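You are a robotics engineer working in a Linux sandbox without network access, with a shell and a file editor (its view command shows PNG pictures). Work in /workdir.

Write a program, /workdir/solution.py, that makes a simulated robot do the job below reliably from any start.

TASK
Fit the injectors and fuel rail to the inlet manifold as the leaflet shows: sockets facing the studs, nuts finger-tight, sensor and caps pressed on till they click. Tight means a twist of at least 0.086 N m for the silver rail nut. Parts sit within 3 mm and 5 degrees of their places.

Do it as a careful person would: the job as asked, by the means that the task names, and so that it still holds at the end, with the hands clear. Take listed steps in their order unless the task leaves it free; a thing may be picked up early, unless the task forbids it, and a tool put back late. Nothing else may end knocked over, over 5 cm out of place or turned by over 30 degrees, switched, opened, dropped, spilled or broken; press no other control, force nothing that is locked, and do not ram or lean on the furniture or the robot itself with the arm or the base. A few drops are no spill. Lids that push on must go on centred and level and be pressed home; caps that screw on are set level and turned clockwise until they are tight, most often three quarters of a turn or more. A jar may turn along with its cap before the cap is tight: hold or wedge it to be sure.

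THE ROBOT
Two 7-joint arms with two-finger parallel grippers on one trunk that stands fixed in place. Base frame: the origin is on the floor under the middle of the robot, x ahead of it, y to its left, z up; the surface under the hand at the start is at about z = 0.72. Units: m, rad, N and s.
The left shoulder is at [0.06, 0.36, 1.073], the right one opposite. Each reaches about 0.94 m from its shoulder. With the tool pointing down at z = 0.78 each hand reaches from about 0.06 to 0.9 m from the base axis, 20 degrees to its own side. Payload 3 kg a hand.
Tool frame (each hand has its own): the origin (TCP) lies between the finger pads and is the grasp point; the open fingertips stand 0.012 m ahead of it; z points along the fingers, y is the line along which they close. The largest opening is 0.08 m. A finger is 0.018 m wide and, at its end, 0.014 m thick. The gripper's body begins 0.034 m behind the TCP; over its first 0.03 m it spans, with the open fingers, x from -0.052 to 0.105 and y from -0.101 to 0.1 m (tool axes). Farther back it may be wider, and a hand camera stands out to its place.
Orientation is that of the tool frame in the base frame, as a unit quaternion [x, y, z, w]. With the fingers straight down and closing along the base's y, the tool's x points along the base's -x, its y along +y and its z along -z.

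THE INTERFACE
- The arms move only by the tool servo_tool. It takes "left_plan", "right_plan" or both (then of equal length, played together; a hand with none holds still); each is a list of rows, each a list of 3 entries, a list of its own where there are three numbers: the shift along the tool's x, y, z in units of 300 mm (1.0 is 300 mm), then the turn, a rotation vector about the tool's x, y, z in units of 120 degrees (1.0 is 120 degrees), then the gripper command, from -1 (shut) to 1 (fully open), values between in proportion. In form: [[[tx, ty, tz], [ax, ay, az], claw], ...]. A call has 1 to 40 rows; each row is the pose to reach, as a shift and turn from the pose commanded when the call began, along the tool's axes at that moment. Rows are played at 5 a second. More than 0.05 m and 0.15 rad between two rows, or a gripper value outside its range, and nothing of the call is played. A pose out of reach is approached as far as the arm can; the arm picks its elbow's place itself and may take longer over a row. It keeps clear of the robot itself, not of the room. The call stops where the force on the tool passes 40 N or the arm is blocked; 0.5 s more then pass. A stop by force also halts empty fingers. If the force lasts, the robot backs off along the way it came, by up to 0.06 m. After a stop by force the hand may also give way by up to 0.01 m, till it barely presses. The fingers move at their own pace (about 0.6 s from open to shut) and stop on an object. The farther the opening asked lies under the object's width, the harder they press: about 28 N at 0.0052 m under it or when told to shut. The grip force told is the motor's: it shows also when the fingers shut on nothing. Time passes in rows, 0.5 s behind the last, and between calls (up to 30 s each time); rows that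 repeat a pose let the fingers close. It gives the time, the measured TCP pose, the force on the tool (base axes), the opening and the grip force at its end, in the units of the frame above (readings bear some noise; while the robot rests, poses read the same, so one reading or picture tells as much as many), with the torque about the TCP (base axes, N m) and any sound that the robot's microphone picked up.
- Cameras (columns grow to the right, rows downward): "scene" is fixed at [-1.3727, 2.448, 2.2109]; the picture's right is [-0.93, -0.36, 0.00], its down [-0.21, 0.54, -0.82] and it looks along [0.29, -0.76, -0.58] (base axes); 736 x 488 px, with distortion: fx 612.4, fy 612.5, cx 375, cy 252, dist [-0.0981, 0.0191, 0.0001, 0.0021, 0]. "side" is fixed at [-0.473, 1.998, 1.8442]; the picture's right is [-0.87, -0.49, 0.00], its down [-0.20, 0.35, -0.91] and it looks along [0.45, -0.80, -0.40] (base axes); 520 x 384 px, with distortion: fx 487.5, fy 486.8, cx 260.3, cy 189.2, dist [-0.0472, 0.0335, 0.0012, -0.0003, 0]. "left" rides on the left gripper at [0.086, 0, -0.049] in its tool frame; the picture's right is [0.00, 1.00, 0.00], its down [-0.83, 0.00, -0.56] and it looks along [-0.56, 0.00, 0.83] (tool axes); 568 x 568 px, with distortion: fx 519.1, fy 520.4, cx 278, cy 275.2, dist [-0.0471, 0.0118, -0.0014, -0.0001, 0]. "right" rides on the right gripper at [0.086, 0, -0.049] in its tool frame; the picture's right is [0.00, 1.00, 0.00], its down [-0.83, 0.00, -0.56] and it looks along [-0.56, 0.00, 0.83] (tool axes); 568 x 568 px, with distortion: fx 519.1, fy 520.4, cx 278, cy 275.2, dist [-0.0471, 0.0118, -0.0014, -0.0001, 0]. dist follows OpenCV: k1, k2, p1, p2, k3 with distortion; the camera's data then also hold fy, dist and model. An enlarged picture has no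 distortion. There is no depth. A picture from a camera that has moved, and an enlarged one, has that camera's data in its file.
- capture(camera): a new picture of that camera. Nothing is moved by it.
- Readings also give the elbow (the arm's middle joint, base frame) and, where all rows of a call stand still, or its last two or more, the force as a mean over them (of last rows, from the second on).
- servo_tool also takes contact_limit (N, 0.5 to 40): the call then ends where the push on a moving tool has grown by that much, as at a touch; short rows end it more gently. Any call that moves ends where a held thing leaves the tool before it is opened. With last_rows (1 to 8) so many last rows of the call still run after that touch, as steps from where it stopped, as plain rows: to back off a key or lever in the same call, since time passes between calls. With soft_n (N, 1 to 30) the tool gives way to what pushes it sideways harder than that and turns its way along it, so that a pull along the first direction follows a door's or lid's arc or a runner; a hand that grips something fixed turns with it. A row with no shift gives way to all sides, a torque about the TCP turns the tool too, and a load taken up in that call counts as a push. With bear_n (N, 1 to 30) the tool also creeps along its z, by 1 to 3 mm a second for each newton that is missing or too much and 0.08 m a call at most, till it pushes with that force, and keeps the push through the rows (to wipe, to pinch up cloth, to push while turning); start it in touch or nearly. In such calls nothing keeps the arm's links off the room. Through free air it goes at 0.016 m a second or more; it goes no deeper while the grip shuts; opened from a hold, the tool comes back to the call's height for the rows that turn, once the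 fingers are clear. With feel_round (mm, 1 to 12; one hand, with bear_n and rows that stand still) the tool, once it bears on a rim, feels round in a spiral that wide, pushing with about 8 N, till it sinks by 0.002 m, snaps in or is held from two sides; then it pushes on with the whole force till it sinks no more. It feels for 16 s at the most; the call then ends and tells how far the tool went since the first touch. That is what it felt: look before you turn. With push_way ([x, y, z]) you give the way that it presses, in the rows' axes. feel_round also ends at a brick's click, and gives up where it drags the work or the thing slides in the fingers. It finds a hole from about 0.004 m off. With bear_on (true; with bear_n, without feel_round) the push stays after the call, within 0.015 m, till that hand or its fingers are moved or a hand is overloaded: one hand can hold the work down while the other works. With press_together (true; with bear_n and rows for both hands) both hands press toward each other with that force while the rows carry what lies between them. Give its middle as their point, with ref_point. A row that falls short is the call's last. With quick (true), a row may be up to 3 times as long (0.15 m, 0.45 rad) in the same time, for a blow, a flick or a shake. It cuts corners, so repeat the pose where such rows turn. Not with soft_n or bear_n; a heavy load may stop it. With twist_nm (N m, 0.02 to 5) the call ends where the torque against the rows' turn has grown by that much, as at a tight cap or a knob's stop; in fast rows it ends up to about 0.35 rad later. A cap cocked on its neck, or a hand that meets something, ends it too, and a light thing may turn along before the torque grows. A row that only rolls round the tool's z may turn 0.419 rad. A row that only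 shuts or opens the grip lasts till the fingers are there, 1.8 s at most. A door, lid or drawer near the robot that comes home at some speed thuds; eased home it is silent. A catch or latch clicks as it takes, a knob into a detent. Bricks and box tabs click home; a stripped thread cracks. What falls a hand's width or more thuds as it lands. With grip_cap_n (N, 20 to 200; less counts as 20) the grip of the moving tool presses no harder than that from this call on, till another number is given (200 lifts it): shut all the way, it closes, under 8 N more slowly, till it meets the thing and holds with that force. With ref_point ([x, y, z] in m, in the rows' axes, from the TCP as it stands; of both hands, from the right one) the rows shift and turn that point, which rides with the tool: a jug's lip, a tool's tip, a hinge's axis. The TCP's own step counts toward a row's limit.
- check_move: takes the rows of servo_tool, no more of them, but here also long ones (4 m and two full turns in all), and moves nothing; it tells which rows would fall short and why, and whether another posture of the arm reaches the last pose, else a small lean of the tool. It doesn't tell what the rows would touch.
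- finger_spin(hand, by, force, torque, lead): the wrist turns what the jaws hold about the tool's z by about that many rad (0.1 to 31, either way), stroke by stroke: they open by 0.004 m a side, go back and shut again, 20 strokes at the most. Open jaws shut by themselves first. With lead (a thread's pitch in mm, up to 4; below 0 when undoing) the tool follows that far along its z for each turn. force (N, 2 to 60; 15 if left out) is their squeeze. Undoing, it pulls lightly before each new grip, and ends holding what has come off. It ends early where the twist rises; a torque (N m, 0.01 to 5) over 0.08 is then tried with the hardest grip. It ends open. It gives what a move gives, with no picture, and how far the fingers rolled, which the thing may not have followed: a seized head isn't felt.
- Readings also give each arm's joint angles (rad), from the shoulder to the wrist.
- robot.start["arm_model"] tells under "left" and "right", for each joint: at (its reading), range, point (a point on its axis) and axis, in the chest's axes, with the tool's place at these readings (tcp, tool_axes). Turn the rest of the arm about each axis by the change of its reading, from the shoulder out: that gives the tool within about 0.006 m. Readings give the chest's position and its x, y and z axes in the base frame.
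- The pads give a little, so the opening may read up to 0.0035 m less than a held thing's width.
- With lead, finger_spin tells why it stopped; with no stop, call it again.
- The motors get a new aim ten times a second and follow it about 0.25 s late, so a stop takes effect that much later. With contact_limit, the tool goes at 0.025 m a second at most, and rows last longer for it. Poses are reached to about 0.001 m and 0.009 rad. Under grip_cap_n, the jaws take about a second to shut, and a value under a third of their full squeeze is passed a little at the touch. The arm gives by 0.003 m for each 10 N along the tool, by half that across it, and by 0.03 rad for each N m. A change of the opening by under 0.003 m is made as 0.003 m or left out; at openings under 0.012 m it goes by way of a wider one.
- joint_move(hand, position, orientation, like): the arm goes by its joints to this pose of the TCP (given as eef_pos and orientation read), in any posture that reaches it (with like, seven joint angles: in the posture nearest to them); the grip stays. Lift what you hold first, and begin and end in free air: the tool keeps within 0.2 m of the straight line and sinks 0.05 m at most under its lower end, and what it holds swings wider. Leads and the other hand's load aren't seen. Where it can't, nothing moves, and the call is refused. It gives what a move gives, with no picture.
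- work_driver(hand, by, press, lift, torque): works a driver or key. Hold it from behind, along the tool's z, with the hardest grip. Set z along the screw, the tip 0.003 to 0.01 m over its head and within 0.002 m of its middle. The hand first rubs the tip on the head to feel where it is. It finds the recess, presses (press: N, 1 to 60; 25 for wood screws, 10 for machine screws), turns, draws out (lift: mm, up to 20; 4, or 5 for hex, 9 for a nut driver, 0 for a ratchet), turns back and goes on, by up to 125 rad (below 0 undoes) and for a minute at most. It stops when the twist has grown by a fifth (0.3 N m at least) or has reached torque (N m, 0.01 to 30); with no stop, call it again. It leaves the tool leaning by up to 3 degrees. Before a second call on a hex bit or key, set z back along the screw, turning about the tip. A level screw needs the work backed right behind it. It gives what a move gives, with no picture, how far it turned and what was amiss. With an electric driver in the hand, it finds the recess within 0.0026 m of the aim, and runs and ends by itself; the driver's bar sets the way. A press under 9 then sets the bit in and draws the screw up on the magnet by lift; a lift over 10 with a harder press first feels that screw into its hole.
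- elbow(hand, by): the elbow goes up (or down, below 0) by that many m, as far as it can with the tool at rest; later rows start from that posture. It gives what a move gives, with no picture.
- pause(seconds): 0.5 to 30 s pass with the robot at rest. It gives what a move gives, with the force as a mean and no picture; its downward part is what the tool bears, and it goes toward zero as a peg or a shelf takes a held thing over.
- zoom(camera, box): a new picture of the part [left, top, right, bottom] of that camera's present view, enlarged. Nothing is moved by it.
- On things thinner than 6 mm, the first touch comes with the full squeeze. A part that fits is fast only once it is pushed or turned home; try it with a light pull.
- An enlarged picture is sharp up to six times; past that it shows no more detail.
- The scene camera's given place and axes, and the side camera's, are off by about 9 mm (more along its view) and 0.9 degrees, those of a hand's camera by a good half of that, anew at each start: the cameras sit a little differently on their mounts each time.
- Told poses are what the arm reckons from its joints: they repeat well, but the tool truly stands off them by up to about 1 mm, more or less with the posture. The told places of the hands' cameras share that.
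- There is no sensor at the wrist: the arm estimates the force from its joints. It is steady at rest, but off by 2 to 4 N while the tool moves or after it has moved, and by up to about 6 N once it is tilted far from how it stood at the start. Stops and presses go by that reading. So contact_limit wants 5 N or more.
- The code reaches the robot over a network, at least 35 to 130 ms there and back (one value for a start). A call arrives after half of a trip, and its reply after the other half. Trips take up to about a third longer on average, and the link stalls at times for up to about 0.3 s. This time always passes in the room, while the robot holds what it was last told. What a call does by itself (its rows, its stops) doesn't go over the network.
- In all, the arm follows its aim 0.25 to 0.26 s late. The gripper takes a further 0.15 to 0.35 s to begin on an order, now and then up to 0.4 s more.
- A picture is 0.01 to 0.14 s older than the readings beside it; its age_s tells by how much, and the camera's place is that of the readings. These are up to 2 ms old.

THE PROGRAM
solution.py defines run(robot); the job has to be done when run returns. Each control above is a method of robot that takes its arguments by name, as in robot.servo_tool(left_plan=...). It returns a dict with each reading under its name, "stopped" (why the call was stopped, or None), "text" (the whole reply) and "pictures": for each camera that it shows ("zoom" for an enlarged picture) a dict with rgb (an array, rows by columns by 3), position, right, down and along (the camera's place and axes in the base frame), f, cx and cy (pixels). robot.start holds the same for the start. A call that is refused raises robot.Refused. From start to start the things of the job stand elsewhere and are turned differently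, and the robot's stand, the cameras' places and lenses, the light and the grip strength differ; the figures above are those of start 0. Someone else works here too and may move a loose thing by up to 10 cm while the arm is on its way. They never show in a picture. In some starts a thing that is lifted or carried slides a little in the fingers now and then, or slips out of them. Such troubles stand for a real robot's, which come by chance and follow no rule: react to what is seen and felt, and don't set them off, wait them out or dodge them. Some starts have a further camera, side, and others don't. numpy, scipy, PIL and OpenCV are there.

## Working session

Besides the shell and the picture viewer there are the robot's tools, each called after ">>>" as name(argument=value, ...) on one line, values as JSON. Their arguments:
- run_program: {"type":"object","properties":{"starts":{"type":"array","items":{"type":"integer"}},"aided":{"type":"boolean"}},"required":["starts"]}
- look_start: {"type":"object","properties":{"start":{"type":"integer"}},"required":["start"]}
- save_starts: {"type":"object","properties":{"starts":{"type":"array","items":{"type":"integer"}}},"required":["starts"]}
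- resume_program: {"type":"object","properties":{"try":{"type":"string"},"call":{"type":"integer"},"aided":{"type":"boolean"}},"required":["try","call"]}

Start 0 reads:
t: 0.0
left_eef_pos: [0.6005, 0.2946, 1.1285]
left_orientation: [-0.001, 1.0, 0.0, -0.001]
left_wrist_force: [0.0, 0.0, 0.0]
left_moment: [0.0, 0.0, 0.0]
left_gripper_width: 0.0799
left_gripper_force: 0.0
left_joint angles: [0.073, -0.044, 0.047, 1.97, 0.003, 1.216, 0.12]
left_elbow: [0.1281, 0.3509, 1.3918]
right_eef_pos: [0.5804, -0.3345, 1.134]
right_orientation: [0.0, 1.0, 0.001, 0.001]
right_wrist_force: [0.0, 0.0, 0.0]
right_moment: [0.0, 0.0, 0.0]
right_gripper_width: 0.0799
right_gripper_force: 0.0
right_joint angles: [0.026, -0.12, 0.021, 2.046, 0.005, 1.215, 0.045]
right_elbow: [0.104, -0.3569, 1.3969]
chest position: [-0.0001, -0.0, 1.0731]
chest axes: [[1.0, 0.0004, 0.0], [-0.0004, 1.0, 0.0], [0.0, 0.0, 1.0]]
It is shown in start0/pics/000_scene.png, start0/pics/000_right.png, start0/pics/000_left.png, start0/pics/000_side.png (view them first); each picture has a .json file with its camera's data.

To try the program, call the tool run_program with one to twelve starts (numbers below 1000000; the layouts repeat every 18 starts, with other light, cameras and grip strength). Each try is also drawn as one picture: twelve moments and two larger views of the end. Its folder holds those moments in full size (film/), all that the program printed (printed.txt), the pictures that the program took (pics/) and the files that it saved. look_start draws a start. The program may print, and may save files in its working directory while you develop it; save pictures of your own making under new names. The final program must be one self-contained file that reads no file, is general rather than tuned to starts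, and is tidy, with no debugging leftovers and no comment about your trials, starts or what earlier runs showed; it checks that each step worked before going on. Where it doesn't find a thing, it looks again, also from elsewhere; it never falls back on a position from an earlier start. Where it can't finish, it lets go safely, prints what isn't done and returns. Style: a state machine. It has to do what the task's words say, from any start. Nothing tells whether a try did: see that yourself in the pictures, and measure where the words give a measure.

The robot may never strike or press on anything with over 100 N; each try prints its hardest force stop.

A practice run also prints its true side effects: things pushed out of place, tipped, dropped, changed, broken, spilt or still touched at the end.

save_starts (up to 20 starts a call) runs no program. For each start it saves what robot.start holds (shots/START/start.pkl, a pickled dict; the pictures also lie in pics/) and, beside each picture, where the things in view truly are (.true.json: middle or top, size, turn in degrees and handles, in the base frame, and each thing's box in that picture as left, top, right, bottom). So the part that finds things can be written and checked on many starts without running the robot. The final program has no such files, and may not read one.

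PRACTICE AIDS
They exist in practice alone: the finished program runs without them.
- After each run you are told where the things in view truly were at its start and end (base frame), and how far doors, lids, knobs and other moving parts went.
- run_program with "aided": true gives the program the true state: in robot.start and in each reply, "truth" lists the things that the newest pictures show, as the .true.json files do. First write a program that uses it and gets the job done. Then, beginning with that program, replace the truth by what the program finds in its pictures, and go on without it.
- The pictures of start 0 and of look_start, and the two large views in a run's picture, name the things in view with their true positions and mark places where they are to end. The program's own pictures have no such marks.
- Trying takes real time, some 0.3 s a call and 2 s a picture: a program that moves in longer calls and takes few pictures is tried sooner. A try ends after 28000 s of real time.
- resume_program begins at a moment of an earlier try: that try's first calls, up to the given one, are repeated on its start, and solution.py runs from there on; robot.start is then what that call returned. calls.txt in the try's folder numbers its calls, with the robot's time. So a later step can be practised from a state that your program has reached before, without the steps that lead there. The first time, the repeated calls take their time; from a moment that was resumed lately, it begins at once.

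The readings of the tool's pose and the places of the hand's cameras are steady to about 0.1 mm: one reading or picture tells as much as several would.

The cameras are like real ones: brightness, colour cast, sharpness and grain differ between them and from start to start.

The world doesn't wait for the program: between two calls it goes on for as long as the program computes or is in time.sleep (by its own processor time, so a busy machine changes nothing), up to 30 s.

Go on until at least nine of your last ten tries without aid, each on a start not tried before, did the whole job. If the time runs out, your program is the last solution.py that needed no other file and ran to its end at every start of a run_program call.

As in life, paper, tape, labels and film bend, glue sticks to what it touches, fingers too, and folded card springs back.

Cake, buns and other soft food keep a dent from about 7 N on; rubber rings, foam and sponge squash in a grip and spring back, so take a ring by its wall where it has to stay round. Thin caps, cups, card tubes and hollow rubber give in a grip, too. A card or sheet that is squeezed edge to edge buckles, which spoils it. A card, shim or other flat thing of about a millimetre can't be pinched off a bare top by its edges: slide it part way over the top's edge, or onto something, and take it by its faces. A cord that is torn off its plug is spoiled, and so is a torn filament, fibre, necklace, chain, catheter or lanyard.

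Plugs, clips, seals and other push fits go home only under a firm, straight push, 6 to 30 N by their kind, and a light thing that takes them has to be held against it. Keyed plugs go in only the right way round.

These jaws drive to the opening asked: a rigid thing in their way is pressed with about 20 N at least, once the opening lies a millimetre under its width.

```bash
cd /workdir; ls -laR . | head -50; cat start0/pics/*.json; nproc; python3 -V
```

```text
.:
total 16
drwxr-xr-x  4 agent agent 4096 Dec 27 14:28 .
drwxr-xr-x 22 root  root  4096 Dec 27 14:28 ..
drwxr-xr-x  2 agent agent 4096 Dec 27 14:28 pics
drwxr-xr-x  3 agent agent 4096 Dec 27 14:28 start0

./pics:
total 8
drwxr-xr-x 2 agent agent 4096 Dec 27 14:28 .
drwxr-xr-x 4 agent agent 4096 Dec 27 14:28 ..

./start0:
total 12
drwxr-xr-x 3 agent agent 4096 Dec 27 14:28 .
drwxr-xr-x 4 agent agent 4096 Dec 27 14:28 ..
drwxr-xr-x 2 agent agent 4096 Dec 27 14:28 pics

./start0/pics:
total 1560
drwxr-xr-x 2 agent agent   4096 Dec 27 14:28 .
drwxr-xr-x 3 agent agent   4096 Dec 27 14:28 ..
-rw-r--r-- 1 agent agent    276 Jan  1  1970 000_left.json
-rw-r--r-- 1 agent agent 392533 Jan  1  1970 000_left.png
-rw-r--r-- 1 agent agent    277 Jan  1  1970 000_right.json
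-rw-r--r-- 1 agent agent 423391 Jan  1  1970 000_right.png
-rw-r--r-- 1 agent agent    276 Jan  1  1970 000_scene.json
-rw-r--r-- 1 agent agent 501583 Jan  1  1970 000_scene.png
-rw-r--r-- 1 agent agent    275 Jan  1  1970 000_side.json
-rw-r--r-- 1 agent agent 248156 Jan  1  1970 000_side.png
{"position": [0.5141, 0.2936, 1.1775], "right": [-0.0021, 1.0, -0.0013], "down": [0.8281, 0.0026, 0.5607], "along": [0.5607, 0.0001, -0.8281], "f": 519.1, "cx": 278.0, "cy": 275.2, "fy": 520.4, "dist": [-0.0471, 0.0118, -0.0014, -0.0001, 0], "model": "radial", "age_s": 0.054}{"position": [0.4946, -0.3345, 1.1823], "right": [-0.0001, 1.0, 0.0006], "down": [0.8254, -0.0003, 0.5646], "along": [0.5646, 0.0005, -0.8254], "f": 519.1, "cx": 278.0, "cy": 275.2, "fy": 520.4, "dist": [-0.0471, 0.0118, -0.0014, -0.0001, 0], "model": "radial", "age_s": 0.053}{"position": [-1.3727, 2.448, 2.2109], "right": [-0.9334, -0.3589, 0.0], "down": [-0.207, 0.5383, -0.8169], "along": [0.2932, -0.7625, -0.5768], "f": 612.4, "cx": 375.0, "cy": 252.0, "fy": 612.5, "dist": [-0.0981, 0.0191, 0.0001, 0.0021, 0], "model": "radial", "age_s": 0.097}{"position": [-0.473, 1.998, 1.8442], "right": [-0.8705, -0.4922, 0.0], "down": [-0.1992, 0.3523, -0.9144], "along": [0.4501, -0.796, -0.4047], "f": 487.5, "cx": 260.3, "cy": 189.2, "fy": 486.8, "dist": [-0.0472, 0.0335, 0.0012, -0.0003, 0], "model": "radial", "age_s": 0.06}2
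Python 3.13.15
```

View /workdir/start0/pics/000_scene.png

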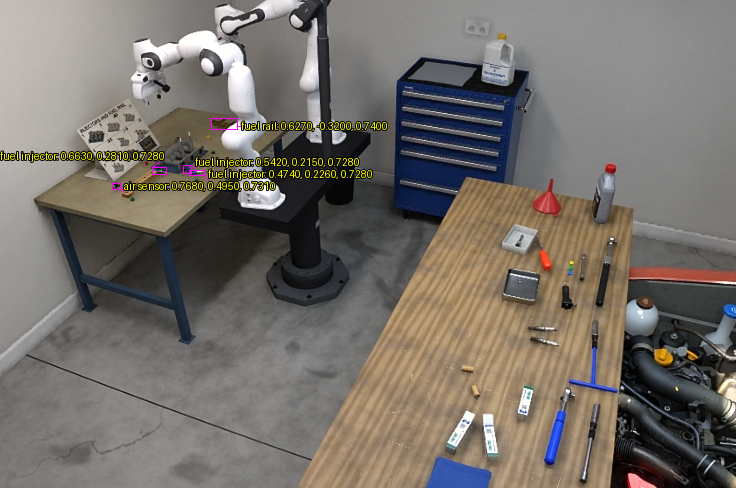

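View /workdir/start0/pics/000_right.png

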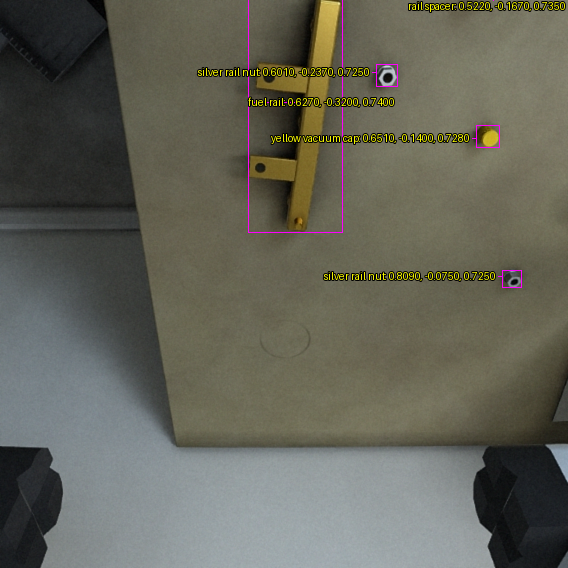

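View /workdir/start0/pics/000_left.png

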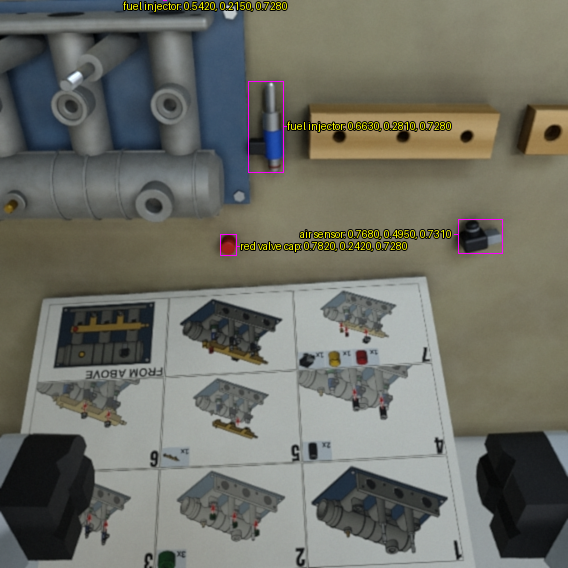

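View /workdir/start0/pics/000_side.png

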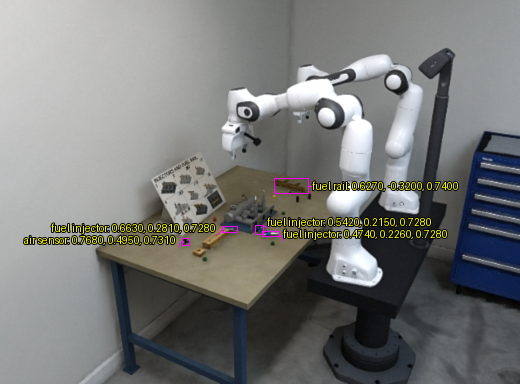

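>>> save_starts(starts=[0,1,2,3,4,5,6,7,8,9,10,11,12,13,14,15,16,17])

```text
shots/0: start.pkl, pics/000_scene.true.json, pics/000_right.true.json, pics/000_left.true.json, pics/000_side.true.json
shots/1: start.pkl, pics/000_scene.true.json, pics/000_right.true.json, pics/000_left.true.json, pics/000_side.true.json
shots/2: start.pkl, pics/000_scene.true.json, pics/000_right.true.json, pics/000_left.true.json, pics/000_side.true.json
shots/3: start.pkl, pics/000_scene.true.json, pics/000_right.true.json, pics/000_left.true.json, pics/000_side.true.json
shots/4: start.pkl, pics/000_scene.true.json, pics/000_right.true.json, pics/000_left.true.json, pics/000_side.true.json
shots/5: start.pkl, pics/000_scene.true.json, pics/000_right.true.json, pics/000_left.true.json, pics/000_side.true.json
shots/6: start.pkl, pics/000_scene.true.json, pics/000_right.true.json, pics/000_left.true.json, pics/000_side.true.json
shots/7: start.pkl, pics/000_scene.true.json, pics/000_right.true.json, pics/000_left.true.json, pics/000_side.true.json
shots/8: start.pkl, pics/000_scene.true.json, pics/000_right.true.json, pics/000_left.true.json, pics/000_side.true.json
shots/9: start.pkl, pics/000_scene.true.json, pics/000_right.true.json, pics/000_left.true.json, pics/000_side.true.json
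shots/10: start.pkl, pics/000_scene.true.json, pics/000_right.true.json, pics/000_left.true.json, pics/000_side.true.json
shots/11: start.pkl, pics/000_scene.true.json, pics/000_right.true.json, pics/000_left.true.json, pics/000_side.true.json
shots/12: start.pkl, pics/000_scene.true.json, pics/000_right.true.json, pics/000_left.true.json, pics/000_side.true.json
shots/13: start.pkl, pics/000_scene.true.json, pics/000_right.true.json, pics/000_left.true.json, pics/000_side.true.json
shots/14: start.pkl, pics/000_scene.true.json, pics/000_right.true.json, pics/000_left.true.json, pics/000_side.true.json
shots/15: start.pkl, pics/000_scene.true.json, pics/000_right.true.json, pics/000_left.true.json, pics/000_side.true.json
shots/16: start.pkl, pics/000_scene.true.json, pics/000_right.true.json, pics/000_left.true.json, pics/000_side.true.json
shots/17: start.pkl, pics/000_scene.true.json, pics/000_right.true.json, pics/000_left.true.json, pics/000_side.true.json
```

```bash
cd /workdir; ls -R shots/0; for f in shots/0/pics/*.true.json; do echo $f; cat $f; echo; done; python3 -c "
import pickle
d=pickle.load(open('shots/0/start.pkl','rb'))
for k,v in d.items():
    if k=='pictures':
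        for c,p in v.items(): print(c,{a:(b if a!='rgb' else b.shape) for a,b in p.items()})
    else: print(k,':',v)
"; pip list 2>/dev/null; free -g
```

```text
shots/0:
pics
start.pkl

shots/0/pics:
000_left.json
000_left.png
000_left.true.json
000_right.json
000_right.png
000_right.true.json
000_scene.json
000_scene.png
000_scene.true.json
000_side.json
000_side.png
000_side.true.json
shots/0/pics/000_left.true.json
{"time_s": 0.0, "things": [{"name": "fuel injector", "centre": [0.542, 0.215, 0.728], "size": [0.017, 0.03, 0.08], "yaw": -161.0, "tilt": 90, "foot_top_z": [0.719, 0.738], "box": [123, -24, 210, -6]}, {"name": "fuel injector", "centre": [0.663, 0.281, 0.728], "size": [0.017, 0.03, 0.08], "yaw": 92.0, "tilt": 90, "foot_top_z": [0.719, 0.738], "box": [248, 81, 283, 172]}, {"name": "fuel injector", "centre": [0.474, 0.226, 0.728], "size": [0.017, 0.03, 0.08], "yaw": 131.0, "tilt": 90, "foot_top_z": [0.719, 0.738]}, {"name": "rail spacer", "centre": [0.522, -0.167, 0.735], "size": [0.017, 0.017, 0.03], "yaw": 5.0, "tilt": 0, "foot_top_z": [0.72, 0.75]}, {"name": "fuel rail", "centre": [0.627, -0.32, 0.74], "size": [0.222, 0.061, 0.04], "yaw": -6.0, "tilt": 0, "foot_top_z": [0.72, 0.76]}, {"name": "silver rail nut", "centre": [0.601, -0.237, 0.725], "size": [0.017, 0.017, 0.011], "yaw": -116.0, "tilt": 0, "foot_top_z": [0.72, 0.731]}, {"name": "silver rail nut", "centre": [0.809, -0.075, 0.725], "size": [0.017, 0.017, 0.011], "yaw": 62.0, "tilt": 0, "foot_top_z": [0.72, 0.731]}, {"name": "air sensor", "centre": [0.768, 0.495, 0.731], "size": [0.022, 0.038, 0.029], "yaw": 157.0, "tilt": 90, "foot_top_z": [0.72, 0.742], "box": [458, 219, 502, 253]}, {"name": "yellow vacuum cap", "centre": [0.651, -0.14, 0.728], "size": [0.015, 0.015, 0.017], "yaw": -18.0, "tilt":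 0, "foot_top_z": [0.72, 0.737]}, {"name": "red valve cap", "centre": [0.782, 0.242, 0.728], "size": [0.015, 0.015, 0.017], "yaw": -90.0, "tilt": 0, "foot_top_z": [0.72, 0.737], "box": [220, 234, 236, 255]}]}
shots/0/pics/000_right.true.json
{"time_s": 0.0, "things": [{"name": "fuel injector", "centre": [0.542, 0.215, 0.728], "size": [0.017, 0.03, 0.08], "yaw": -161.0, "tilt": 90, "foot_top_z": [0.719, 0.738]}, {"name": "fuel injector", "centre": [0.663, 0.281, 0.728], "size": [0.017, 0.03, 0.08], "yaw": 92.0, "tilt": 90, "foot_top_z": [0.719, 0.738]}, {"name": "fuel injector", "centre": [0.474, 0.226, 0.728], "size": [0.017, 0.03, 0.08], "yaw": 131.0, "tilt": 90, "foot_top_z": [0.719, 0.738]}, {"name": "rail spacer", "centre": [0.522, -0.167, 0.735], "size": [0.017, 0.017, 0.03], "yaw": 5.0, "tilt": 0, "foot_top_z": [0.72, 0.75], "box": [476, -22, 510, -12]}, {"name": "fuel rail", "centre": [0.627, -0.32, 0.74], "size": [0.222, 0.061, 0.04], "yaw": -6.0, "tilt": 0, "foot_top_z": [0.72, 0.76], "box": [248, -24, 342, 232]}, {"name": "silver rail nut", "centre": [0.601, -0.237, 0.725], "size": [0.017, 0.017, 0.011], "yaw": -116.0, "tilt": 0, "foot_top_z": [0.72, 0.731], "box": [376, 64, 397, 86]}, {"name": "silver rail nut", "centre": [0.809, -0.075, 0.725], "size": [0.017, 0.017, 0.011], "yaw": 62.0, "tilt": 0, "foot_top_z": [0.72, 0.731], "box": [502, 270, 521, 287]}, {"name": "air sensor", "centre": [0.768, 0.495, 0.731], "size": [0.022, 0.038, 0.029], "yaw": 157.0, "tilt": 90, "foot_top_z": [0.72, 0.742]}, {"name": "yellow vacuum cap", "centre": [0.651, -0.14, 0.728], "size": [0.015, 0.015, 0.017], "yaw": -18.0, "tilt": 0, "foot_top_z": [0.72, 0.737], "box": [476, 125, 499, 147]}, {"name": "red valve cap", "centre": [0.782, 0.242, 0.728], "size": [0.015, 0.015, 0.017],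 "yaw": -90.0, "tilt": 0, "foot_top_z": [0.72, 0.737]}]}
shots/0/pics/000_scene.true.json
{"time_s": 0.0, "things": [{"name": "fuel injector", "centre": [0.542, 0.215, 0.728], "size": [0.017, 0.03, 0.08], "yaw": -161.0, "tilt": 90, "foot_top_z": [0.719, 0.738], "box": [183, 165, 191, 173]}, {"name": "fuel injector", "centre": [0.663, 0.281, 0.728], "size": [0.017, 0.03, 0.08], "yaw": 92.0, "tilt": 90, "foot_top_z": [0.719, 0.738], "box": [152, 167, 166, 174]}, {"name": "fuel injector", "centre": [0.474, 0.226, 0.728], "size": [0.017, 0.03, 0.08], "yaw": 131.0, "tilt": 90, "foot_top_z": [0.719, 0.738], "box": [189, 170, 204, 175]}, {"name": "rail spacer", "centre": [0.522, -0.167, 0.735], "size": [0.017, 0.017, 0.03], "yaw": 5.0, "tilt": 0, "foot_top_z": [0.72, 0.75]}, {"name": "fuel rail", "centre": [0.627, -0.32, 0.74], "size": [0.222, 0.061, 0.04], "yaw": -6.0, "tilt": 0, "foot_top_z": [0.72, 0.76], "box": [211, 118, 237, 129]}, {"name": "silver rail nut", "centre": [0.601, -0.237, 0.725], "size": [0.017, 0.017, 0.011], "yaw": -116.0, "tilt": 0, "foot_top_z": [0.72, 0.731]}, {"name": "silver rail nut", "centre": [0.809, -0.075, 0.725], "size": [0.017, 0.017, 0.011], "yaw": 62.0, "tilt": 0, "foot_top_z": [0.72, 0.731]}, {"name": "air sensor", "centre": [0.768, 0.495, 0.731], "size": [0.022, 0.038, 0.029], "yaw": 157.0, "tilt": 90, "foot_top_z": [0.72, 0.742], "box": [112, 183, 120, 189]}, {"name": "yellow vacuum cap", "centre": [0.651, -0.14, 0.728], "size": [0.015, 0.015, 0.017], "yaw": -18.0, "tilt": 0, "foot_top_z": [0.72, 0.737]}, {"name": "red valve cap", "centre": [0.782, 0.242, 0.728], "size": [0.015, 0.015, 0.017], "yaw": -90.0, "tilt": 0, "foot_top_z": [0.72, 0.737]}]}
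shots/0/pics/000_side.true.json
{"time_s": 0.0, "things": [{"name": "fuel injector", "centre": [0.542, 0.215, 0.728], "size": [0.017, 0.03, 0.08], "yaw": -161.0, "tilt": 90, "foot_top_z": [0.719, 0.738], "box": [255, 225, 263, 234]}, {"name": "fuel injector", "centre": [0.663, 0.281, 0.728], "size": [0.017, 0.03, 0.08], "yaw": 92.0, "tilt": 90, "foot_top_z": [0.719, 0.738], "box": [222, 226, 237, 232]}, {"name": "fuel injector", "centre": [0.474, 0.226, 0.728], "size": [0.017, 0.03, 0.08], "yaw": 131.0, "tilt": 90, "foot_top_z": [0.719, 0.738], "box": [262, 231, 279, 236]}, {"name": "rail spacer", "centre": [0.522, -0.167, 0.735], "size": [0.017, 0.017, 0.03], "yaw": 5.0, "tilt": 0, "foot_top_z": [0.72, 0.75]}, {"name": "fuel rail", "centre": [0.627, -0.32, 0.74], "size": [0.222, 0.061, 0.04], "yaw": -6.0, "tilt": 0, "foot_top_z": [0.72, 0.76], "box": [274, 178, 308, 193]}, {"name": "silver rail nut", "centre": [0.601, -0.237, 0.725], "size": [0.017, 0.017, 0.011], "yaw": -116.0, "tilt": 0, "foot_top_z": [0.72, 0.731]}, {"name": "silver rail nut", "centre": [0.809, -0.075, 0.725], "size": [0.017, 0.017, 0.011], "yaw": 62.0, "tilt": 0, "foot_top_z": [0.72, 0.731]}, {"name": "air sensor", "centre": [0.768, 0.495, 0.731], "size": [0.022, 0.038, 0.029], "yaw": 157.0, "tilt": 90, "foot_top_z": [0.72, 0.742], "box": [182, 238, 189, 245]}, {"name": "yellow vacuum cap", "centre": [0.651, -0.14, 0.728], "size": [0.015, 0.015, 0.017], "yaw": -18.0, "tilt": 0, "foot_top_z": [0.72, 0.737]}, {"name": "red valve cap", "centre": [0.782, 0.242, 0.728], "size": [0.015, 0.015, 0.017], "yaw": -90.0, "tilt": 0, "foot_top_z": [0.72, 0.737]}]}
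stopped : None
text : t: 0.0
left_eef_pos: [0.6005, 0.2946, 1.1285]
left_orientation: [-0.001, 1.0, 0.0, -0.001]
left_wrist_force: [0.0, 0.0, 0.0]
left_moment: [0.0, 0.0, 0.0]
left_gripper_width: 0.0799
left_gripper_force: 0.0
left_joint angles: [0.073, -0.044, 0.047, 1.97, 0.003, 1.216, 0.12]
left_elbow: [0.1281, 0.3509, 1.3918]
right_eef_pos: [0.5804, -0.3345, 1.134]
right_orientation: [0.0, 1.0, 0.001, 0.001]
right_wrist_force: [0.0, 0.0, 0.0]
right_moment: [0.0, 0.0, 0.0]
right_gripper_width: 0.0799
right_gripper_force: 0.0
right_joint angles: [0.026, -0.12, 0.021, 2.046, 0.005, 1.215, 0.045]
right_elbow: [0.104, -0.3569, 1.3969]
chest position: [-0.0001, -0.0, 1.0731]
chest axes: [[1.0, 0.0004, 0.0], [-0.0004, 1.0, 0.0], [0.0, 0.0, 1.0]]
t : 0.0
left_eef_pos : [0.6005, 0.2946, 1.1285]
left_orientation : [-0.001, 1.0, 0.0, -0.001]
left_wrist_force : [0.0, 0.0, 0.0]
left_moment : [0.0, 0.0, 0.0]
left_gripper_width : 0.0799
left_gripper_force : 0.0
left_joint angles : [0.073, -0.044, 0.047, 1.97, 0.003, 1.216, 0.12]
left_elbow : [0.1281, 0.3509, 1.3918]
right_eef_pos : [0.5804, -0.3345, 1.134]
right_orientation : [0.0, 1.0, 0.001, 0.001]
right_wrist_force : [0.0, 0.0, 0.0]
right_moment : [0.0, 0.0, 0.0]
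right_gripper_width : 0.0799
right_gripper_force : 0.0
right_joint angles : [0.026, -0.12, 0.021, 2.046, 0.005, 1.215, 0.045]
right_elbow : [0.104, -0.3569, 1.3969]
chest position : [-0.0001, -0.0, 1.0731]
chest axes : [[1.0, 0.0004, 0.0], [-0.0004, 1.0, 0.0], [0.0, 0.0, 1.0]]
scene {'position': array([-1.3727,  2.448 ,  2.2109]), 'right': array([-0.9334, -0.3589,  0.    ]), 'down': array([-0.207 ,  0.5383, -0.8169]), 'along': array([ 0.2932, -0.7625, -0.5768]), 'f': 612.4, 'cx': 375.0, 'cy': 252.0, 'fy': 612.5, 'dist': array([-0.0981,  0.0191,  0.0001,  0.0021,  0.    ]), 'model': 'radial', 'age_s': 0.097, 'rgb': (488, 736, 3)}
right {'position': array([ 0.4946, -0.3345,  1.1823]), 'right': array([-1.e-04,  1.e+00,  6.e-04]), 'down': array([ 8.254e-01, -3.000e-04,  5.646e-01]), 'along': array([ 5.646e-01,  5.000e-04, -8.254e-01]), 'f': 519.1, 'cx': 278.0, 'cy': 275.2, 'fy': 520.4, 'dist': array([-0.0471,  0.0118, -0.0014, -0.0001,  0.    ]), 'model': 'radial', 'age_s': 0.053, 'rgb': (568, 568, 3)}
left {'position': array([0.5141, 0.2936, 1.1775]), 'right': array([-0.0021,  1.    , -0.0013]), 'down': array([0.8281, 0.0026, 0.5607]), 'along': array([ 5.607e-01,  1.000e-04, -8.281e-01]), 'f': 519.1, 'cx': 278.0, 'cy': 275.2, 'fy': 520.4, 'dist': array([-0.0471,  0.0118, -0.0014, -0.0001,  0.    ]), 'model': 'radial', 'age_s': 0.054, 'rgb': (568, 568, 3)}
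side {'position': array([-0.473 ,  1.998 ,  1.8442]), 'right': array([-0.8705, -0.4922,  0.    ]), 'down': array([-0.1992,  0.3523, -0.9144]), 'along': array([ 0.4501, -0.796 , -0.4047]), 'f': 487.5, 'cx': 260.3, 'cy': 189.2, 'fy': 486.8, 'dist': array([-0.0472,  0.0335,  0.0012, -0.0003,  0.    ]), 'model': 'radial', 'age_s': 0.06, 'rgb': (384, 520, 3)}
arm_model : {'left': {'at': [0.07295, -0.04416, 0.04677, 1.97117, 0.00297, 1.21667, 0.12025], 'range': [[-2.86234, 2.86234], [-1.72788, 1.72788], [-2.86234, 2.86234], [0.10472, 3.03687], [-2.86234, 2.86234], [-0.57596, 3.12414], [-3.64774, 2.07694]], 'point': [[0.06, 0.36, 0.0], [0.06, 0.36, 0.0], [0.0461, 0.361, 0.3157], [0.1279, 0.3512, 0.3193], [0.5138, 0.3049, 0.2627], [0.5138, 0.3049, 0.2627], [0.6009, 0.2944, 0.1555]], 'axis': [[0.0, 0.0, -1.0], [0.0728, 0.9973, 0.0], [0.0441, -0.0032, -0.999], [0.1194, 0.9928, 0.0021], [-0.9306, 0.1112, 0.3488], [0.1183, 0.993, -0.0007], [0.0022, 0.0005, 1.0]], 'slides': [False, False, False, False, False, False, False], 'tcp': [0.6007, 0.2944, 0.0555], 'tool_axes': [[-1.0, -0.0016, 0.0022], [-0.0016, 1.0, -0.0004], [-0.0022, -0.0005, -1.0]]}, 'right': {'at': [0.02548, -0.1206, 0.02164, 2.04535, 0.00436, 1.21475, 0.04608], 'range': [[-2.86234, 2.86234], [-1.72788, 1.72788], [-2.86234, 2.86234], [0.10472, 3.03687], [-2.86234, 2.86234], [-0.57596, 3.12414], [-3.64774, 2.07694]], 'point': [[0.06, -0.36, 0.0], [0.06, -0.36, 0.0], [0.022, -0.361, 0.3137], [0.1038, -0.3571, 0.3236], [0.4922, -0.339, 0.2679], [0.4922, -0.339, 0.2679], [0.5803, -0.3348, 0.1611]], 'axis': [[0.0, 0.0, 1.0], [-0.0254, 0.9997, 0.0], [-0.1203, -0.0031, 0.9927], [-0.0469, 0.9989, -0.0026], [0.937, 0.0431, -0.3466], [-0.0454, 0.999, 0.0015], [0.0021, 0.0016, -1.0]], 'slides': [False, False, False, False, False,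 False, False], 'tcp': [0.5805, -0.3347, 0.0611], 'tool_axes': [[-1.0, 0.0006, -0.0021], [0.0006, 1.0, 0.0016], [0.0021, 0.0016, -1.0]]}}
               total        used        free      shared  buff/cache   available
Mem:               3           0           3           0           0           3
Swap:              0           0           0
```

```bash
cd /workdir; python3 -c "
import json,glob
for s in range(18):
    seen={}
    for f in glob.glob(f'shots/{s}/pics/*.true.json'):
        for t in json.load(open(f))['things']:
            seen[(t['name'],tuple(t['centre']))]=t
    print('start',s)
    for k in sorted(seen):
        t=seen[k]; print('   ',t['name'],t['centre'],t['size'],t['yaw'],t['tilt'],{a:b for a,b in t.items() if a not in('name','centre','size','yaw','tilt','box','foot_top_z')} or '')
" | head -150
python3 -c "
from PIL import Image
W=Image.new('RGB',(568*4,568*2))
for i,s in enumerate([1,2,3,4]):
    W.paste(Image.open(f'shots/{s}/pics/000_left.png'),(568*i,0))
    W.paste(Image.open(f'shots/{s}/pics/000_right.png'),(568*i,568))
W.save('/tmp/m.png')
"
```

```text
start 0
    air sensor [0.768, 0.495, 0.731] [0.022, 0.038, 0.029] 157.0 90 
    fuel injector [0.474, 0.226, 0.728] [0.017, 0.03, 0.08] 131.0 90 
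    fuel injector [0.542, 0.215, 0.728] [0.017, 0.03, 0.08] -161.0 90 
    fuel injector [0.663, 0.281, 0.728] [0.017, 0.03, 0.08] 92.0 90 
    fuel rail [0.627, -0.32, 0.74] [0.222, 0.061, 0.04] -6.0 0 
    rail spacer [0.522, -0.167, 0.735] [0.017, 0.017, 0.03] 5.0 0 
    red valve cap [0.782, 0.242, 0.728] [0.015, 0.015, 0.017] -90.0 0 
    silver rail nut [0.601, -0.237, 0.725] [0.017, 0.017, 0.011] -116.0 0 
    silver rail nut [0.809, -0.075, 0.725] [0.017, 0.017, 0.011] 62.0 0 
    yellow vacuum cap [0.651, -0.14, 0.728] [0.015, 0.015, 0.017] -18.0 0 
start 1
    air sensor [0.397, 0.343, 0.731] [0.022, 0.038, 0.029] 21.0 90 
    fuel injector [0.409, 0.107, 0.728] [0.017, 0.03, 0.08] -75.0 90 
    fuel injector [0.478, 0.269, 0.728] [0.017, 0.03, 0.08] -31.0 90 
    fuel injector [0.732, 0.143, 0.728] [0.017, 0.03, 0.08] 41.0 90 
    fuel rail [0.673, -0.227, 0.74] [0.222, 0.061, 0.04] 131.0 0 
    injector seal [0.441, 0.184, 0.726] [0.019, 0.019, 0.012] -57.0 0 
    injector seal [0.734, 0.302, 0.726] [0.019, 0.019, 0.012] 134.0 0 
    injector seal [0.769, 0.23, 0.726] [0.019, 0.019, 0.012] 174.0 0 
    rail spacer [0.49, 0.057, 0.735] [0.017, 0.017, 0.03] -137.0 0 
    rail spacer [0.54, -0.415, 0.735] [0.017, 0.017, 0.03] -35.0 0 
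    red valve cap [0.531, 0.186, 0.728] [0.015, 0.015, 0.017] -86.0 0 
    silver rail nut [0.475, -0.169, 0.725] [0.017, 0.017, 0.011] -27.0 0 
    silver rail nut [0.537, -0.35, 0.725] [0.017, 0.017, 0.011] 153.0 0 
    yellow vacuum cap [0.609, -0.431, 0.728] [0.015, 0.015, 0.017] -168.0 0 
start 2
    air sensor [0.614, 0.426, 0.731] [0.022, 0.038, 0.029] 134.0 90 
    fuel injector [0.545, 0.17, 0.728] [0.017, 0.03, 0.08] -33.0 90 
    fuel injector [0.553, 0.274, 0.728] [0.017, 0.03, 0.08] -58.0 90 
    fuel injector [0.78, 0.467, 0.728] [0.017, 0.03, 0.08] 173.0 90 
    fuel rail [0.779, -0.155, 0.74] [0.222, 0.061, 0.04] -106.0 0 
    injector seal [0.822, 0.401, 0.726] [0.019, 0.019, 0.012] 149.0 0 
    injector seal [0.86, 0.291, 0.726] [0.019, 0.019, 0.012] 86.0 0 
    rail spacer [0.562, 0.067, 0.735] [0.017, 0.017, 0.03] 128.0 0 
    rail spacer [0.568, -0.011, 0.735] [0.017, 0.017, 0.03] -4.0 0 
    red valve cap [0.657, 0.399, 0.728] [0.015, 0.015, 0.017] 62.0 0 
    silver rail nut [0.751, -0.434, 0.725] [0.017, 0.017, 0.011] -61.0 0 
    yellow vacuum cap [0.668, -0.284, 0.728] [0.015, 0.015, 0.017] -54.0 0 
start 3
    air sensor [0.543, 0.278, 0.731] [0.022, 0.038, 0.029] 17.0 90 
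    fuel injector [0.451, 0.308, 0.728] [0.017, 0.03, 0.08] -15.0 90 
    fuel injector [0.465, 0.197, 0.728] [0.017, 0.03, 0.08] -164.0 90 
    fuel injector [0.732, 0.321, 0.728] [0.017, 0.03, 0.08] 33.0 90 
    fuel rail [0.741, -0.119, 0.74] [0.222, 0.061, 0.04] 94.0 0 
    injector seal [0.474, 0.424, 0.726] [0.019, 0.019, 0.012] 42.0 0 
    injector seal [0.674, 0.313, 0.726] [0.019, 0.019, 0.012] 12.0 0 
    injector seal [0.712, 0.42, 0.726] [0.019, 0.019, 0.012] -113.0 0 
    rail spacer [0.576, -0.161, 0.735] [0.017, 0.017, 0.03] 30.0 0 
    rail spacer [0.724, 0.168, 0.735] [0.017, 0.017, 0.03] -23.0 0 
    red valve cap [0.736, 0.542, 0.728] [0.015, 0.015, 0.017] -22.0 0 
    silver rail nut [0.664, -0.093, 0.725] [0.017, 0.017, 0.011] 61.0 0 
    silver rail nut [0.666, -0.195, 0.725] [0.017, 0.017, 0.011] -78.0 0 
    yellow vacuum cap [0.579, -0.279, 0.728] [0.015, 0.015, 0.017] -20.0 0 
start 4
    air sensor [0.369, 0.288, 0.731] [0.022, 0.038, 0.029] 157.0 90 
    fuel injector [0.361, 0.405, 0.728] [0.017, 0.03, 0.08] -176.0 90 
    fuel injector [0.435, 0.199, 0.728] [0.017, 0.03, 0.08] 2.0 90 
    fuel injector [0.588, 0.335, 0.728] [0.017, 0.03, 0.08] -90.0 90 
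    fuel rail [0.724, -0.177, 0.74] [0.222, 0.061, 0.04] 75.0 0 
    injector seal [0.503, 0.64, 0.726] [0.019, 0.019, 0.012] -172.0 0 
    injector seal [0.504, 0.547, 0.726] [0.019, 0.019, 0.012] -74.0 0 
    injector seal [0.73, 0.463, 0.726] [0.019, 0.019, 0.012] -143.0 0 
    rail spacer [0.473, -0.002, 0.735] [0.017, 0.017, 0.03] 48.0 0 
    rail spacer [0.668, 0.016, 0.735] [0.017, 0.017, 0.03] -82.0 0 
    red valve cap [0.444, 0.543, 0.728] [0.015, 0.015, 0.017] -14.0 0 
    silver rail nut [0.508, -0.166, 0.725] [0.017, 0.017, 0.011] -168.0 0 
    silver rail nut [0.566, -0.085, 0.725] [0.017, 0.017, 0.011] 177.0 0 
    yellow vacuum cap [0.608, -0.294, 0.728] [0.015, 0.015, 0.017] -26.0 0 
start 5
    air sensor [0.627, 0.35, 0.731] [0.022, 0.038, 0.029] 63.0 90 
    fuel injector [0.513, 0.403, 0.728] [0.017, 0.03, 0.08] -137.0 90 
    fuel injector [0.52, 0.064, 0.728] [0.017, 0.03, 0.08] 13.0 90 
    fuel injector [0.898, 0.329, 0.728] [0.017, 0.03, 0.08] 29.0 90 
    fuel rail [0.692, -0.303, 0.74] [0.222, 0.061, 0.04] -89.0 0 
    injector seal [0.514, 0.284, 0.726] [0.019, 0.019, 0.012] -176.0 0 
    injector seal [0.593, 0.152, 0.726] [0.019, 0.019, 0.012] 168.0 0 
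    injector seal [0.828, 0.177, 0.726] [0.019, 0.019, 0.012] 98.0 0 
    rail spacer [0.755, -0.247, 0.735] [0.017, 0.017, 0.03] 109.0 0 
    rail spacer [0.763, -0.186, 0.735] [0.017, 0.017, 0.03] -48.0 0 
    red valve cap [0.655, 0.187, 0.728] [0.015, 0.015, 0.017] -107.0 0 
    silver rail nut [0.598, -0.203, 0.725] [0.017, 0.017, 0.011] -32.0 0 
    silver rail nut [0.828, -0.356, 0.725] [0.017, 0.017, 0.011] -174.0 0 
    yellow vacuum cap [0.497, -0.267, 0.728] [0.015, 0.015, 0.017] -165.0 0 
start 6
    air sensor [0.586, 0.504, 0.731] [0.022, 0.038, 0.029] -173.0 90 
    fuel injector [0.406, 0.455, 0.728] [0.017, 0.03, 0.08] -56.0 90 
    fuel injector [0.601, 0.607, 0.728] [0.017, 0.03, 0.08] -74.0 90 
    fuel injector [0.673, 0.473, 0.748] [0.017, 0.03, 0.08] 165.0 90 
    fuel rail [0.646, -0.202, 0.74] [0.222, 0.061, 0.04] -88.0 0 
    injector seal [0.572, 0.247, 0.726] [0.019, 0.019, 0.012] -16.0 0 
    injector seal [0.576, 0.291, 0.726] [0.019, 0.019, 0.012] 41.0 0 
    injector seal [0.612, 0.368, 0.726] [0.019, 0.019, 0.012] -71.0 0 
    rail spacer [0.415, -0.226, 0.735] [0.017, 0.017, 0.03] 146.0 0 
    rail spacer [0.444, 0.072, 0.735] [0.017, 0.017, 0.03] -63.0 0 
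    red valve cap [0.391, 0.244, 0.728] [0.015, 0.015, 0.017] 37.0 0 
    silver rail nut [0.426, -0.041, 0.725] [0.017, 0.017, 0.011] 75.0 0 
    silver rail nut [0.562, -0.31, 0.725] [0.017, 0.017, 0.011] 125.0 0 
    yellow vacuum cap [0.731, -0.111, 0.728] [0.015, 0.015, 0.017] 169.0 0 
start 7
    air sensor [0.743, 0.377, 0.731] [0.022, 0.038, 0.029] 117.0 90 
    fuel injector [0.553, 0.406, 0.728] [0.017, 0.03, 0.08] 9.0 90 
    fuel injector [0.608, -0.092, 0.734] [0.017, 0.03, 0.08] -57.0 90 
    fuel injector [0.658, 0.191, 0.728] [0.017, 0.03, 0.08] -81.0 90 
    fuel rail [0.6, -0.238, 0.74] [0.222, 0.061, 0.04] 146.0 0 
    injector seal [0.452, 0.113, 0.726] [0.019, 0.019, 0.012] -170.0 0 
    injector seal [0.506, 0.152, 0.726] [0.019, 0.019, 0.012] -112.0 0 
    injector seal [0.64, 0.522, 0.726] [0.019, 0.019, 0.012] 14.0 0 
    leaflet [0.91, -0.033, 0.853] [0.42, 0.193, 0.265] -87.0 0 
    rail spacer [0.446, 0.054, 0.735] [0.017, 0.017, 0.03] 11.0 0 
    rail spacer [0.555, 0.193, 0.735] [0.017, 0.017, 0.03] -131.0 0 
    red valve cap [0.511, 0.384, 0.728] [0.015, 0.015, 0.017] 130.0 0 
    silver rail nut [0.652, -0.411, 0.725] [0.017, 0.017, 0.011] 63.0 0 
    silver rail nut [0.758, -0.221, 0.725] [0.017, 0.017, 0.011] -113.0 0 
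    yellow vacuum cap [0.482, -0.016, 0.728] [0.015, 0.015, 0.017] 114.0 0 
start 8
    air sensor [0.41, 0.387, 0.731] [0.022, 0.038, 0.029] -93.0 90 
    fuel injector [0.405, 0.075, 0.728] [0.017, 0.03, 0.08] -139.0 90 
    fuel injector [0.747, 0.491, 0.728] [0.017, 0.03, 0.08] 19.0 90 
    fuel injector [0.798, 0.381, 0.728] [0.017, 0.03, 0.08] -29.0 90 
    fuel rail [0.557, -0.177, 0.74] [0.222, 0.061, 0.04] -103.0 0 
    injector seal [0.423, 0.252, 0.726] [0.019, 0.019, 0.012] 139.0 0 
    injector seal [0.469, 0.012, 0.726] [0.019, 0.019, 0.012] 75.0 0 
    injector seal [0.538, 0.252, 0.726] [0.019, 0.019, 0.012] -64.0 0 
    rail spacer [0.393, -0.166, 0.735] [0.017, 0.017, 0.03] 49.0 0 
    rail spacer [0.727, -0.196, 0.735] [0.017, 0.017, 0.03] 57.0 0 
    red valve cap [0.502, 0.315, 0.728] [0.015, 0.015, 0.017] -154.0 0 
    silver rail nut [0.348, -0.094, 0.725] [0.017, 0.017, 0.011] -161.0 0 
    silver rail nut [0.655, -0.331, 0.725] [0.017, 0.017, 0.011] 121.0 0 
    yellow vacuum cap [0.465, -0.078, 0.728] [0.015, 0.015, 0.017] 78.0 0 
start 9
    air sensor [0.792, 0.146, 0.731] [0.022, 0.038, 0.029] -19.0 90 
    fuel injector [0.515, 0.169, 0.728] [0.017, 0.03, 0.08] -149.0 90 
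    fuel injector [0.66, 0.103, 0.728] [0.017, 0.03, 0.08] -53.0 90 
    fuel injector [0.753, 0.318, 0.728] [0.017, 0.03, 0.08] 7.0 90 
    fuel rail [0.678, -0.553, 0.74] [0.222, 0.061, 0.04] -11.0 0 
    injector seal [0.461, 0.008, 0.726] [0.019, 0.019, 0.012] -94.0 0 
    injector seal [0.573, 0.269, 0.726] [0.019, 0.019, 0.012] 64.0 0 
    rail spacer [0.502, -0.097, 0.735] [0.017, 0.017, 0.03] -167.0 0 
    rail spacer [0.687, -0.246, 0.735] [0.017, 0.017, 0.03] 142.0 0 
    red valve cap [0.57, 0.198, 0.728] [0.015, 0.015, 0.017] 113.0 0 
    silver rail nut [0.395, -0.306, 0.725] [0.017, 0.017, 0.011] -70.0 0 
    silver rail nut [0.597, -0.408, 0.725] [0.017, 0.017, 0.011] -89.0 0 
    yellow vacuum cap [0.543, -0.279, 0.728] [0.015, 0.015, 0.017] 106.0 0 
start 10
    air sensor [0.435, 0.115, 0.731] [0.022, 0.038, 0.029] -51.0 90 
    fuel injector [0.559, 0.266, 0.728] [0.017, 0.03, 0.08] 174.0 90 
    fuel injector [0.609, 0.183, 0.728] [0.017, 0.03, 0.08] -87.0 90 
    fuel injector [0.67, 0.503, 0.728] [0.017, 0.03, 0.08] -179.0 90 
    fuel rail [0.608, -0.249, 0.74] [0.222, 0.061, 0.04] -90.0 0 
```

View /tmp/m.png

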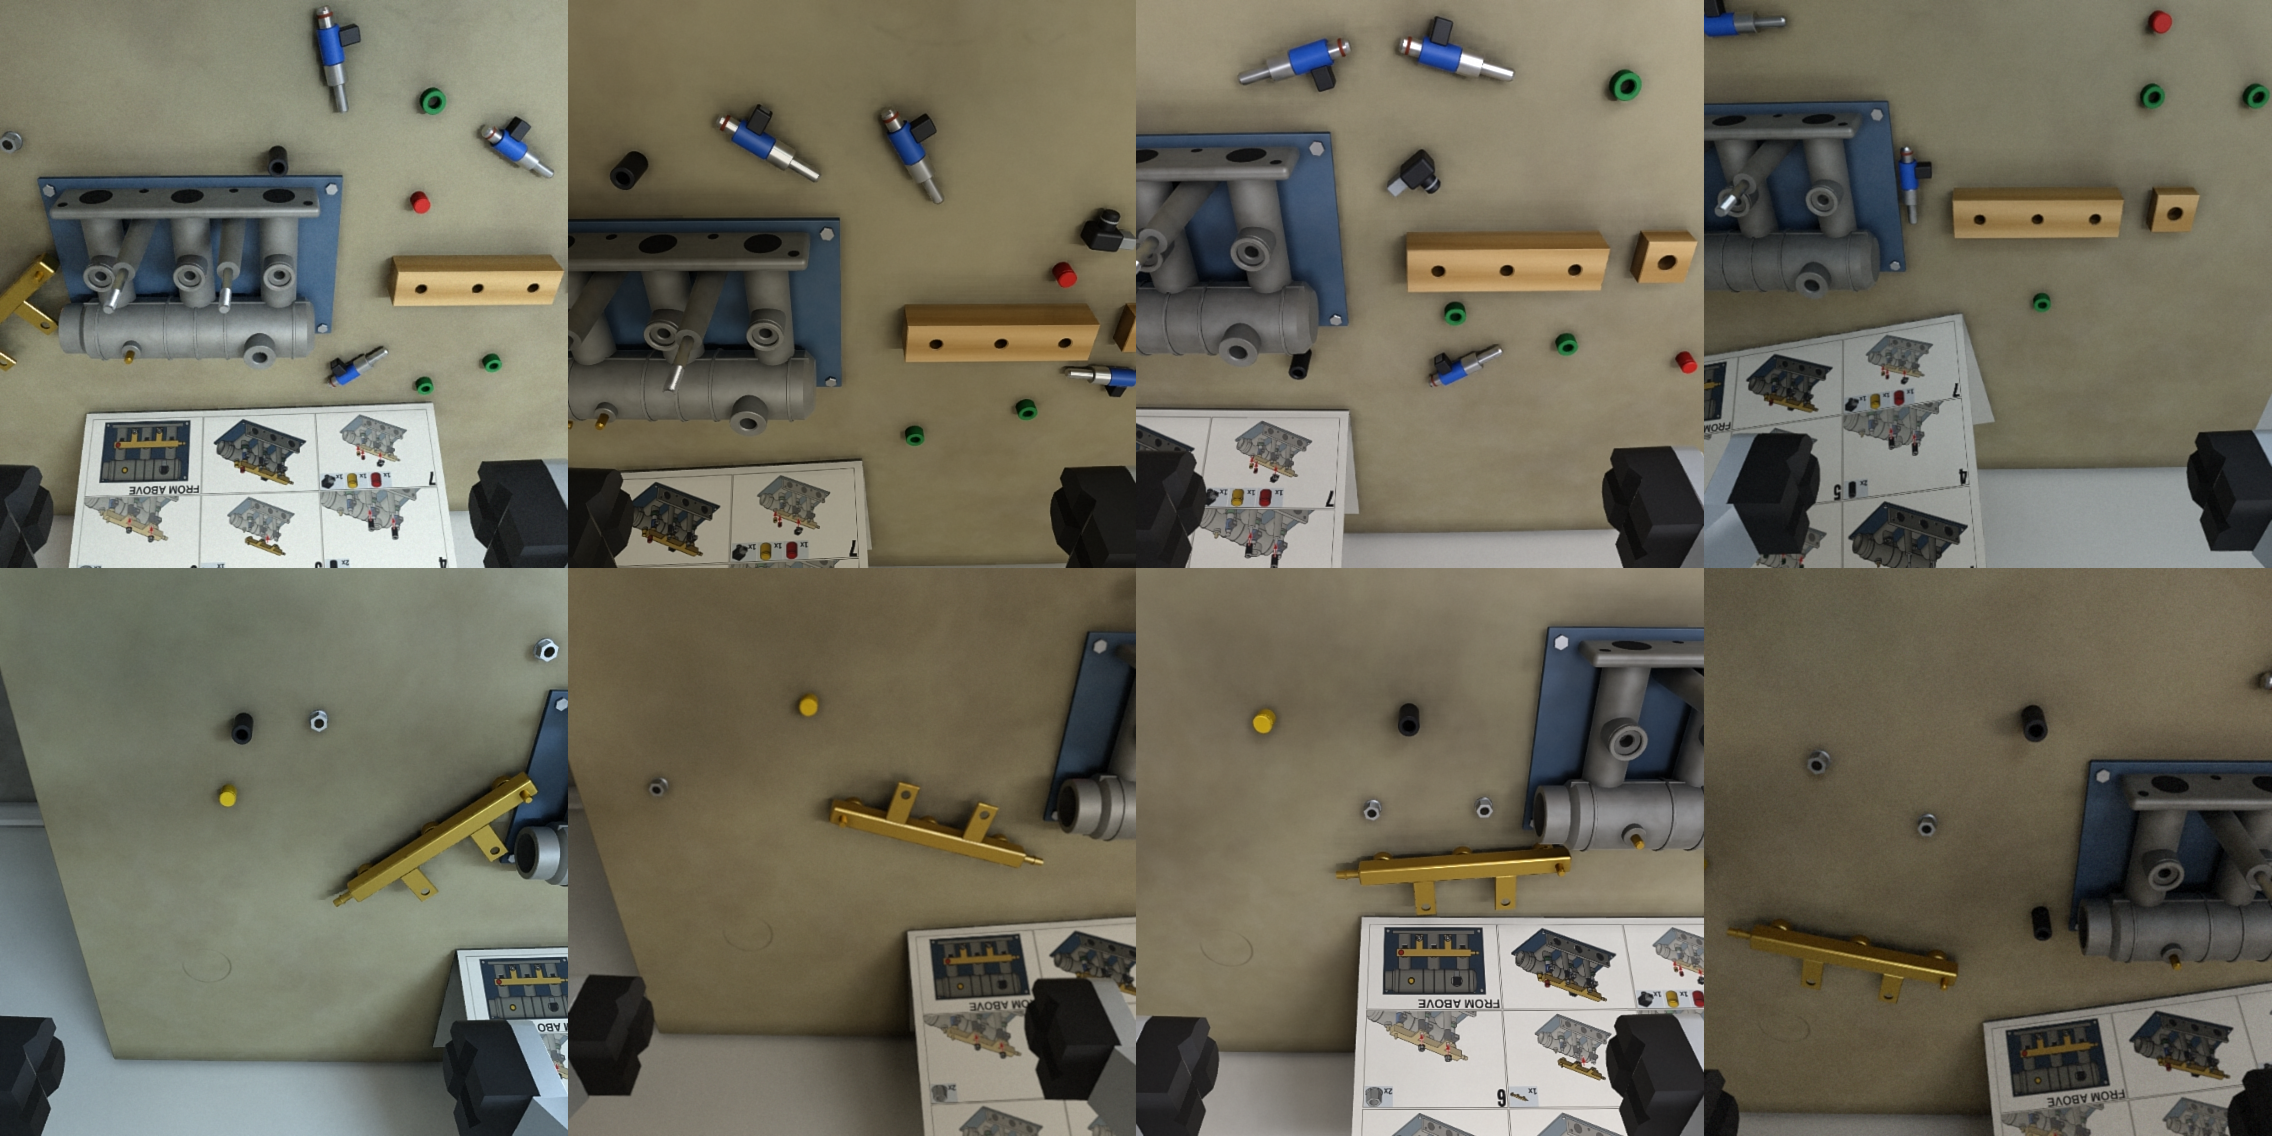

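```bash
mkdir -p /workdir/dev; cd /workdir; cat > dev/base.py <<'EOF'
import math, time, pickle
import numpy as np, cv2
from scipy.spatial.transform import Rotation as Rot

def down(yaw=0.0, pitch=0.0):
    """tool pointing down; yaw about base z; pitch about tool y"""
    return Rot.from_euler('z', yaw).as_matrix() @ np.diag([-1., 1., -1.]) @ Rot.from_euler('y', pitch).as_matrix()

class Arm:
    def __init__(s, robot, name):
        s.r, s.n = robot, name
        s.last = robot.start
        s.p, s.R = s.meas()
        s.g = 1.0
    def meas(s):
        return np.array(s.last[s.n + '_eef_pos'], float), Rot.from_quat(s.last[s.n + '_orientation']).as_matrix()
    def rows(s, way, step=0.04, turn=0.13):
        rows = []; p0, R0 = s.p, s.R
        for p, R, g in way:
            rv = Rot.from_matrix(R0.T @ R).as_rotvec()
            n = max(1, math.ceil(np.linalg.norm(p - p0) / step), math.ceil(np.linalg.norm(rv) / turn))
            for i in range(1, n + 1):
                rows.append((p0 + (p - p0) * i / n, R0 @ Rot.from_rotvec(rv * i / n).as_matrix(), g))
            p0, R0 = p, R
        return rows
    def play(s, rows, **kw):
        while rows:
            part, rows = rows[:40], rows[40:]
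            plan = [[(s.R.T @ (p - s.p) / 0.3).tolist(), (Rot.from_matrix(s.R.T @ R).as_rotvec() / math.radians(120)).tolist(), float(g)] for p, R, g in part]
            s.last = s.r.servo_tool(**{s.n + '_plan': plan}, **kw)
            s.p, s.R, s.g = part[-1]
            if s.last['stopped']:
                print('STOP', s.last['stopped'])
                s.p, s.R = s.meas()
                break
        return s.last
    def go(s, p=None, R=None, g=None, step=0.04, turn=0.13, hold=0, **kw):
        p = s.p if p is None else np.array(p, float)
        R = s.R if R is None else R
        g = s.g if g is None else g
        rows = s.rows([(p, R, g)], step, turn)
        return s.play(rows + [rows[-1]] * hold, **kw)
EOF
cat > dev/e1.py <<'EOF'
def run(robot):
    L = Arm(robot, 'left'); Rr = Arm(robot, 'right')
    r = L.go([0.62, 0.25, 1.12], down(0, -0.35))
    print(r['text']); print(r.keys(), r['pictures'].keys())
    r = robot.capture(camera='left'); print(r['text'])
    for b in ([0,0,568,568],):
        r = robot.zoom(camera='left', box=b); print(r['text']); print({k:(v if k!='rgb' else v.shape) for k,v in r['pictures']['zoom'].items()})
    for x in (0, 140, 280):
        for y in (0,140,280):
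            r = robot.zoom(camera='left', box=[x,y,x+284,y+284])
    print({k:(v if k!='rgb' else v.shape) for k,v in r['pictures']['zoom'].items()})
    print(r.keys())
    print(r.get('truth'))
EOF
cat dev/base.py dev/e1.py > solution.py
```

```text
(no output)
```

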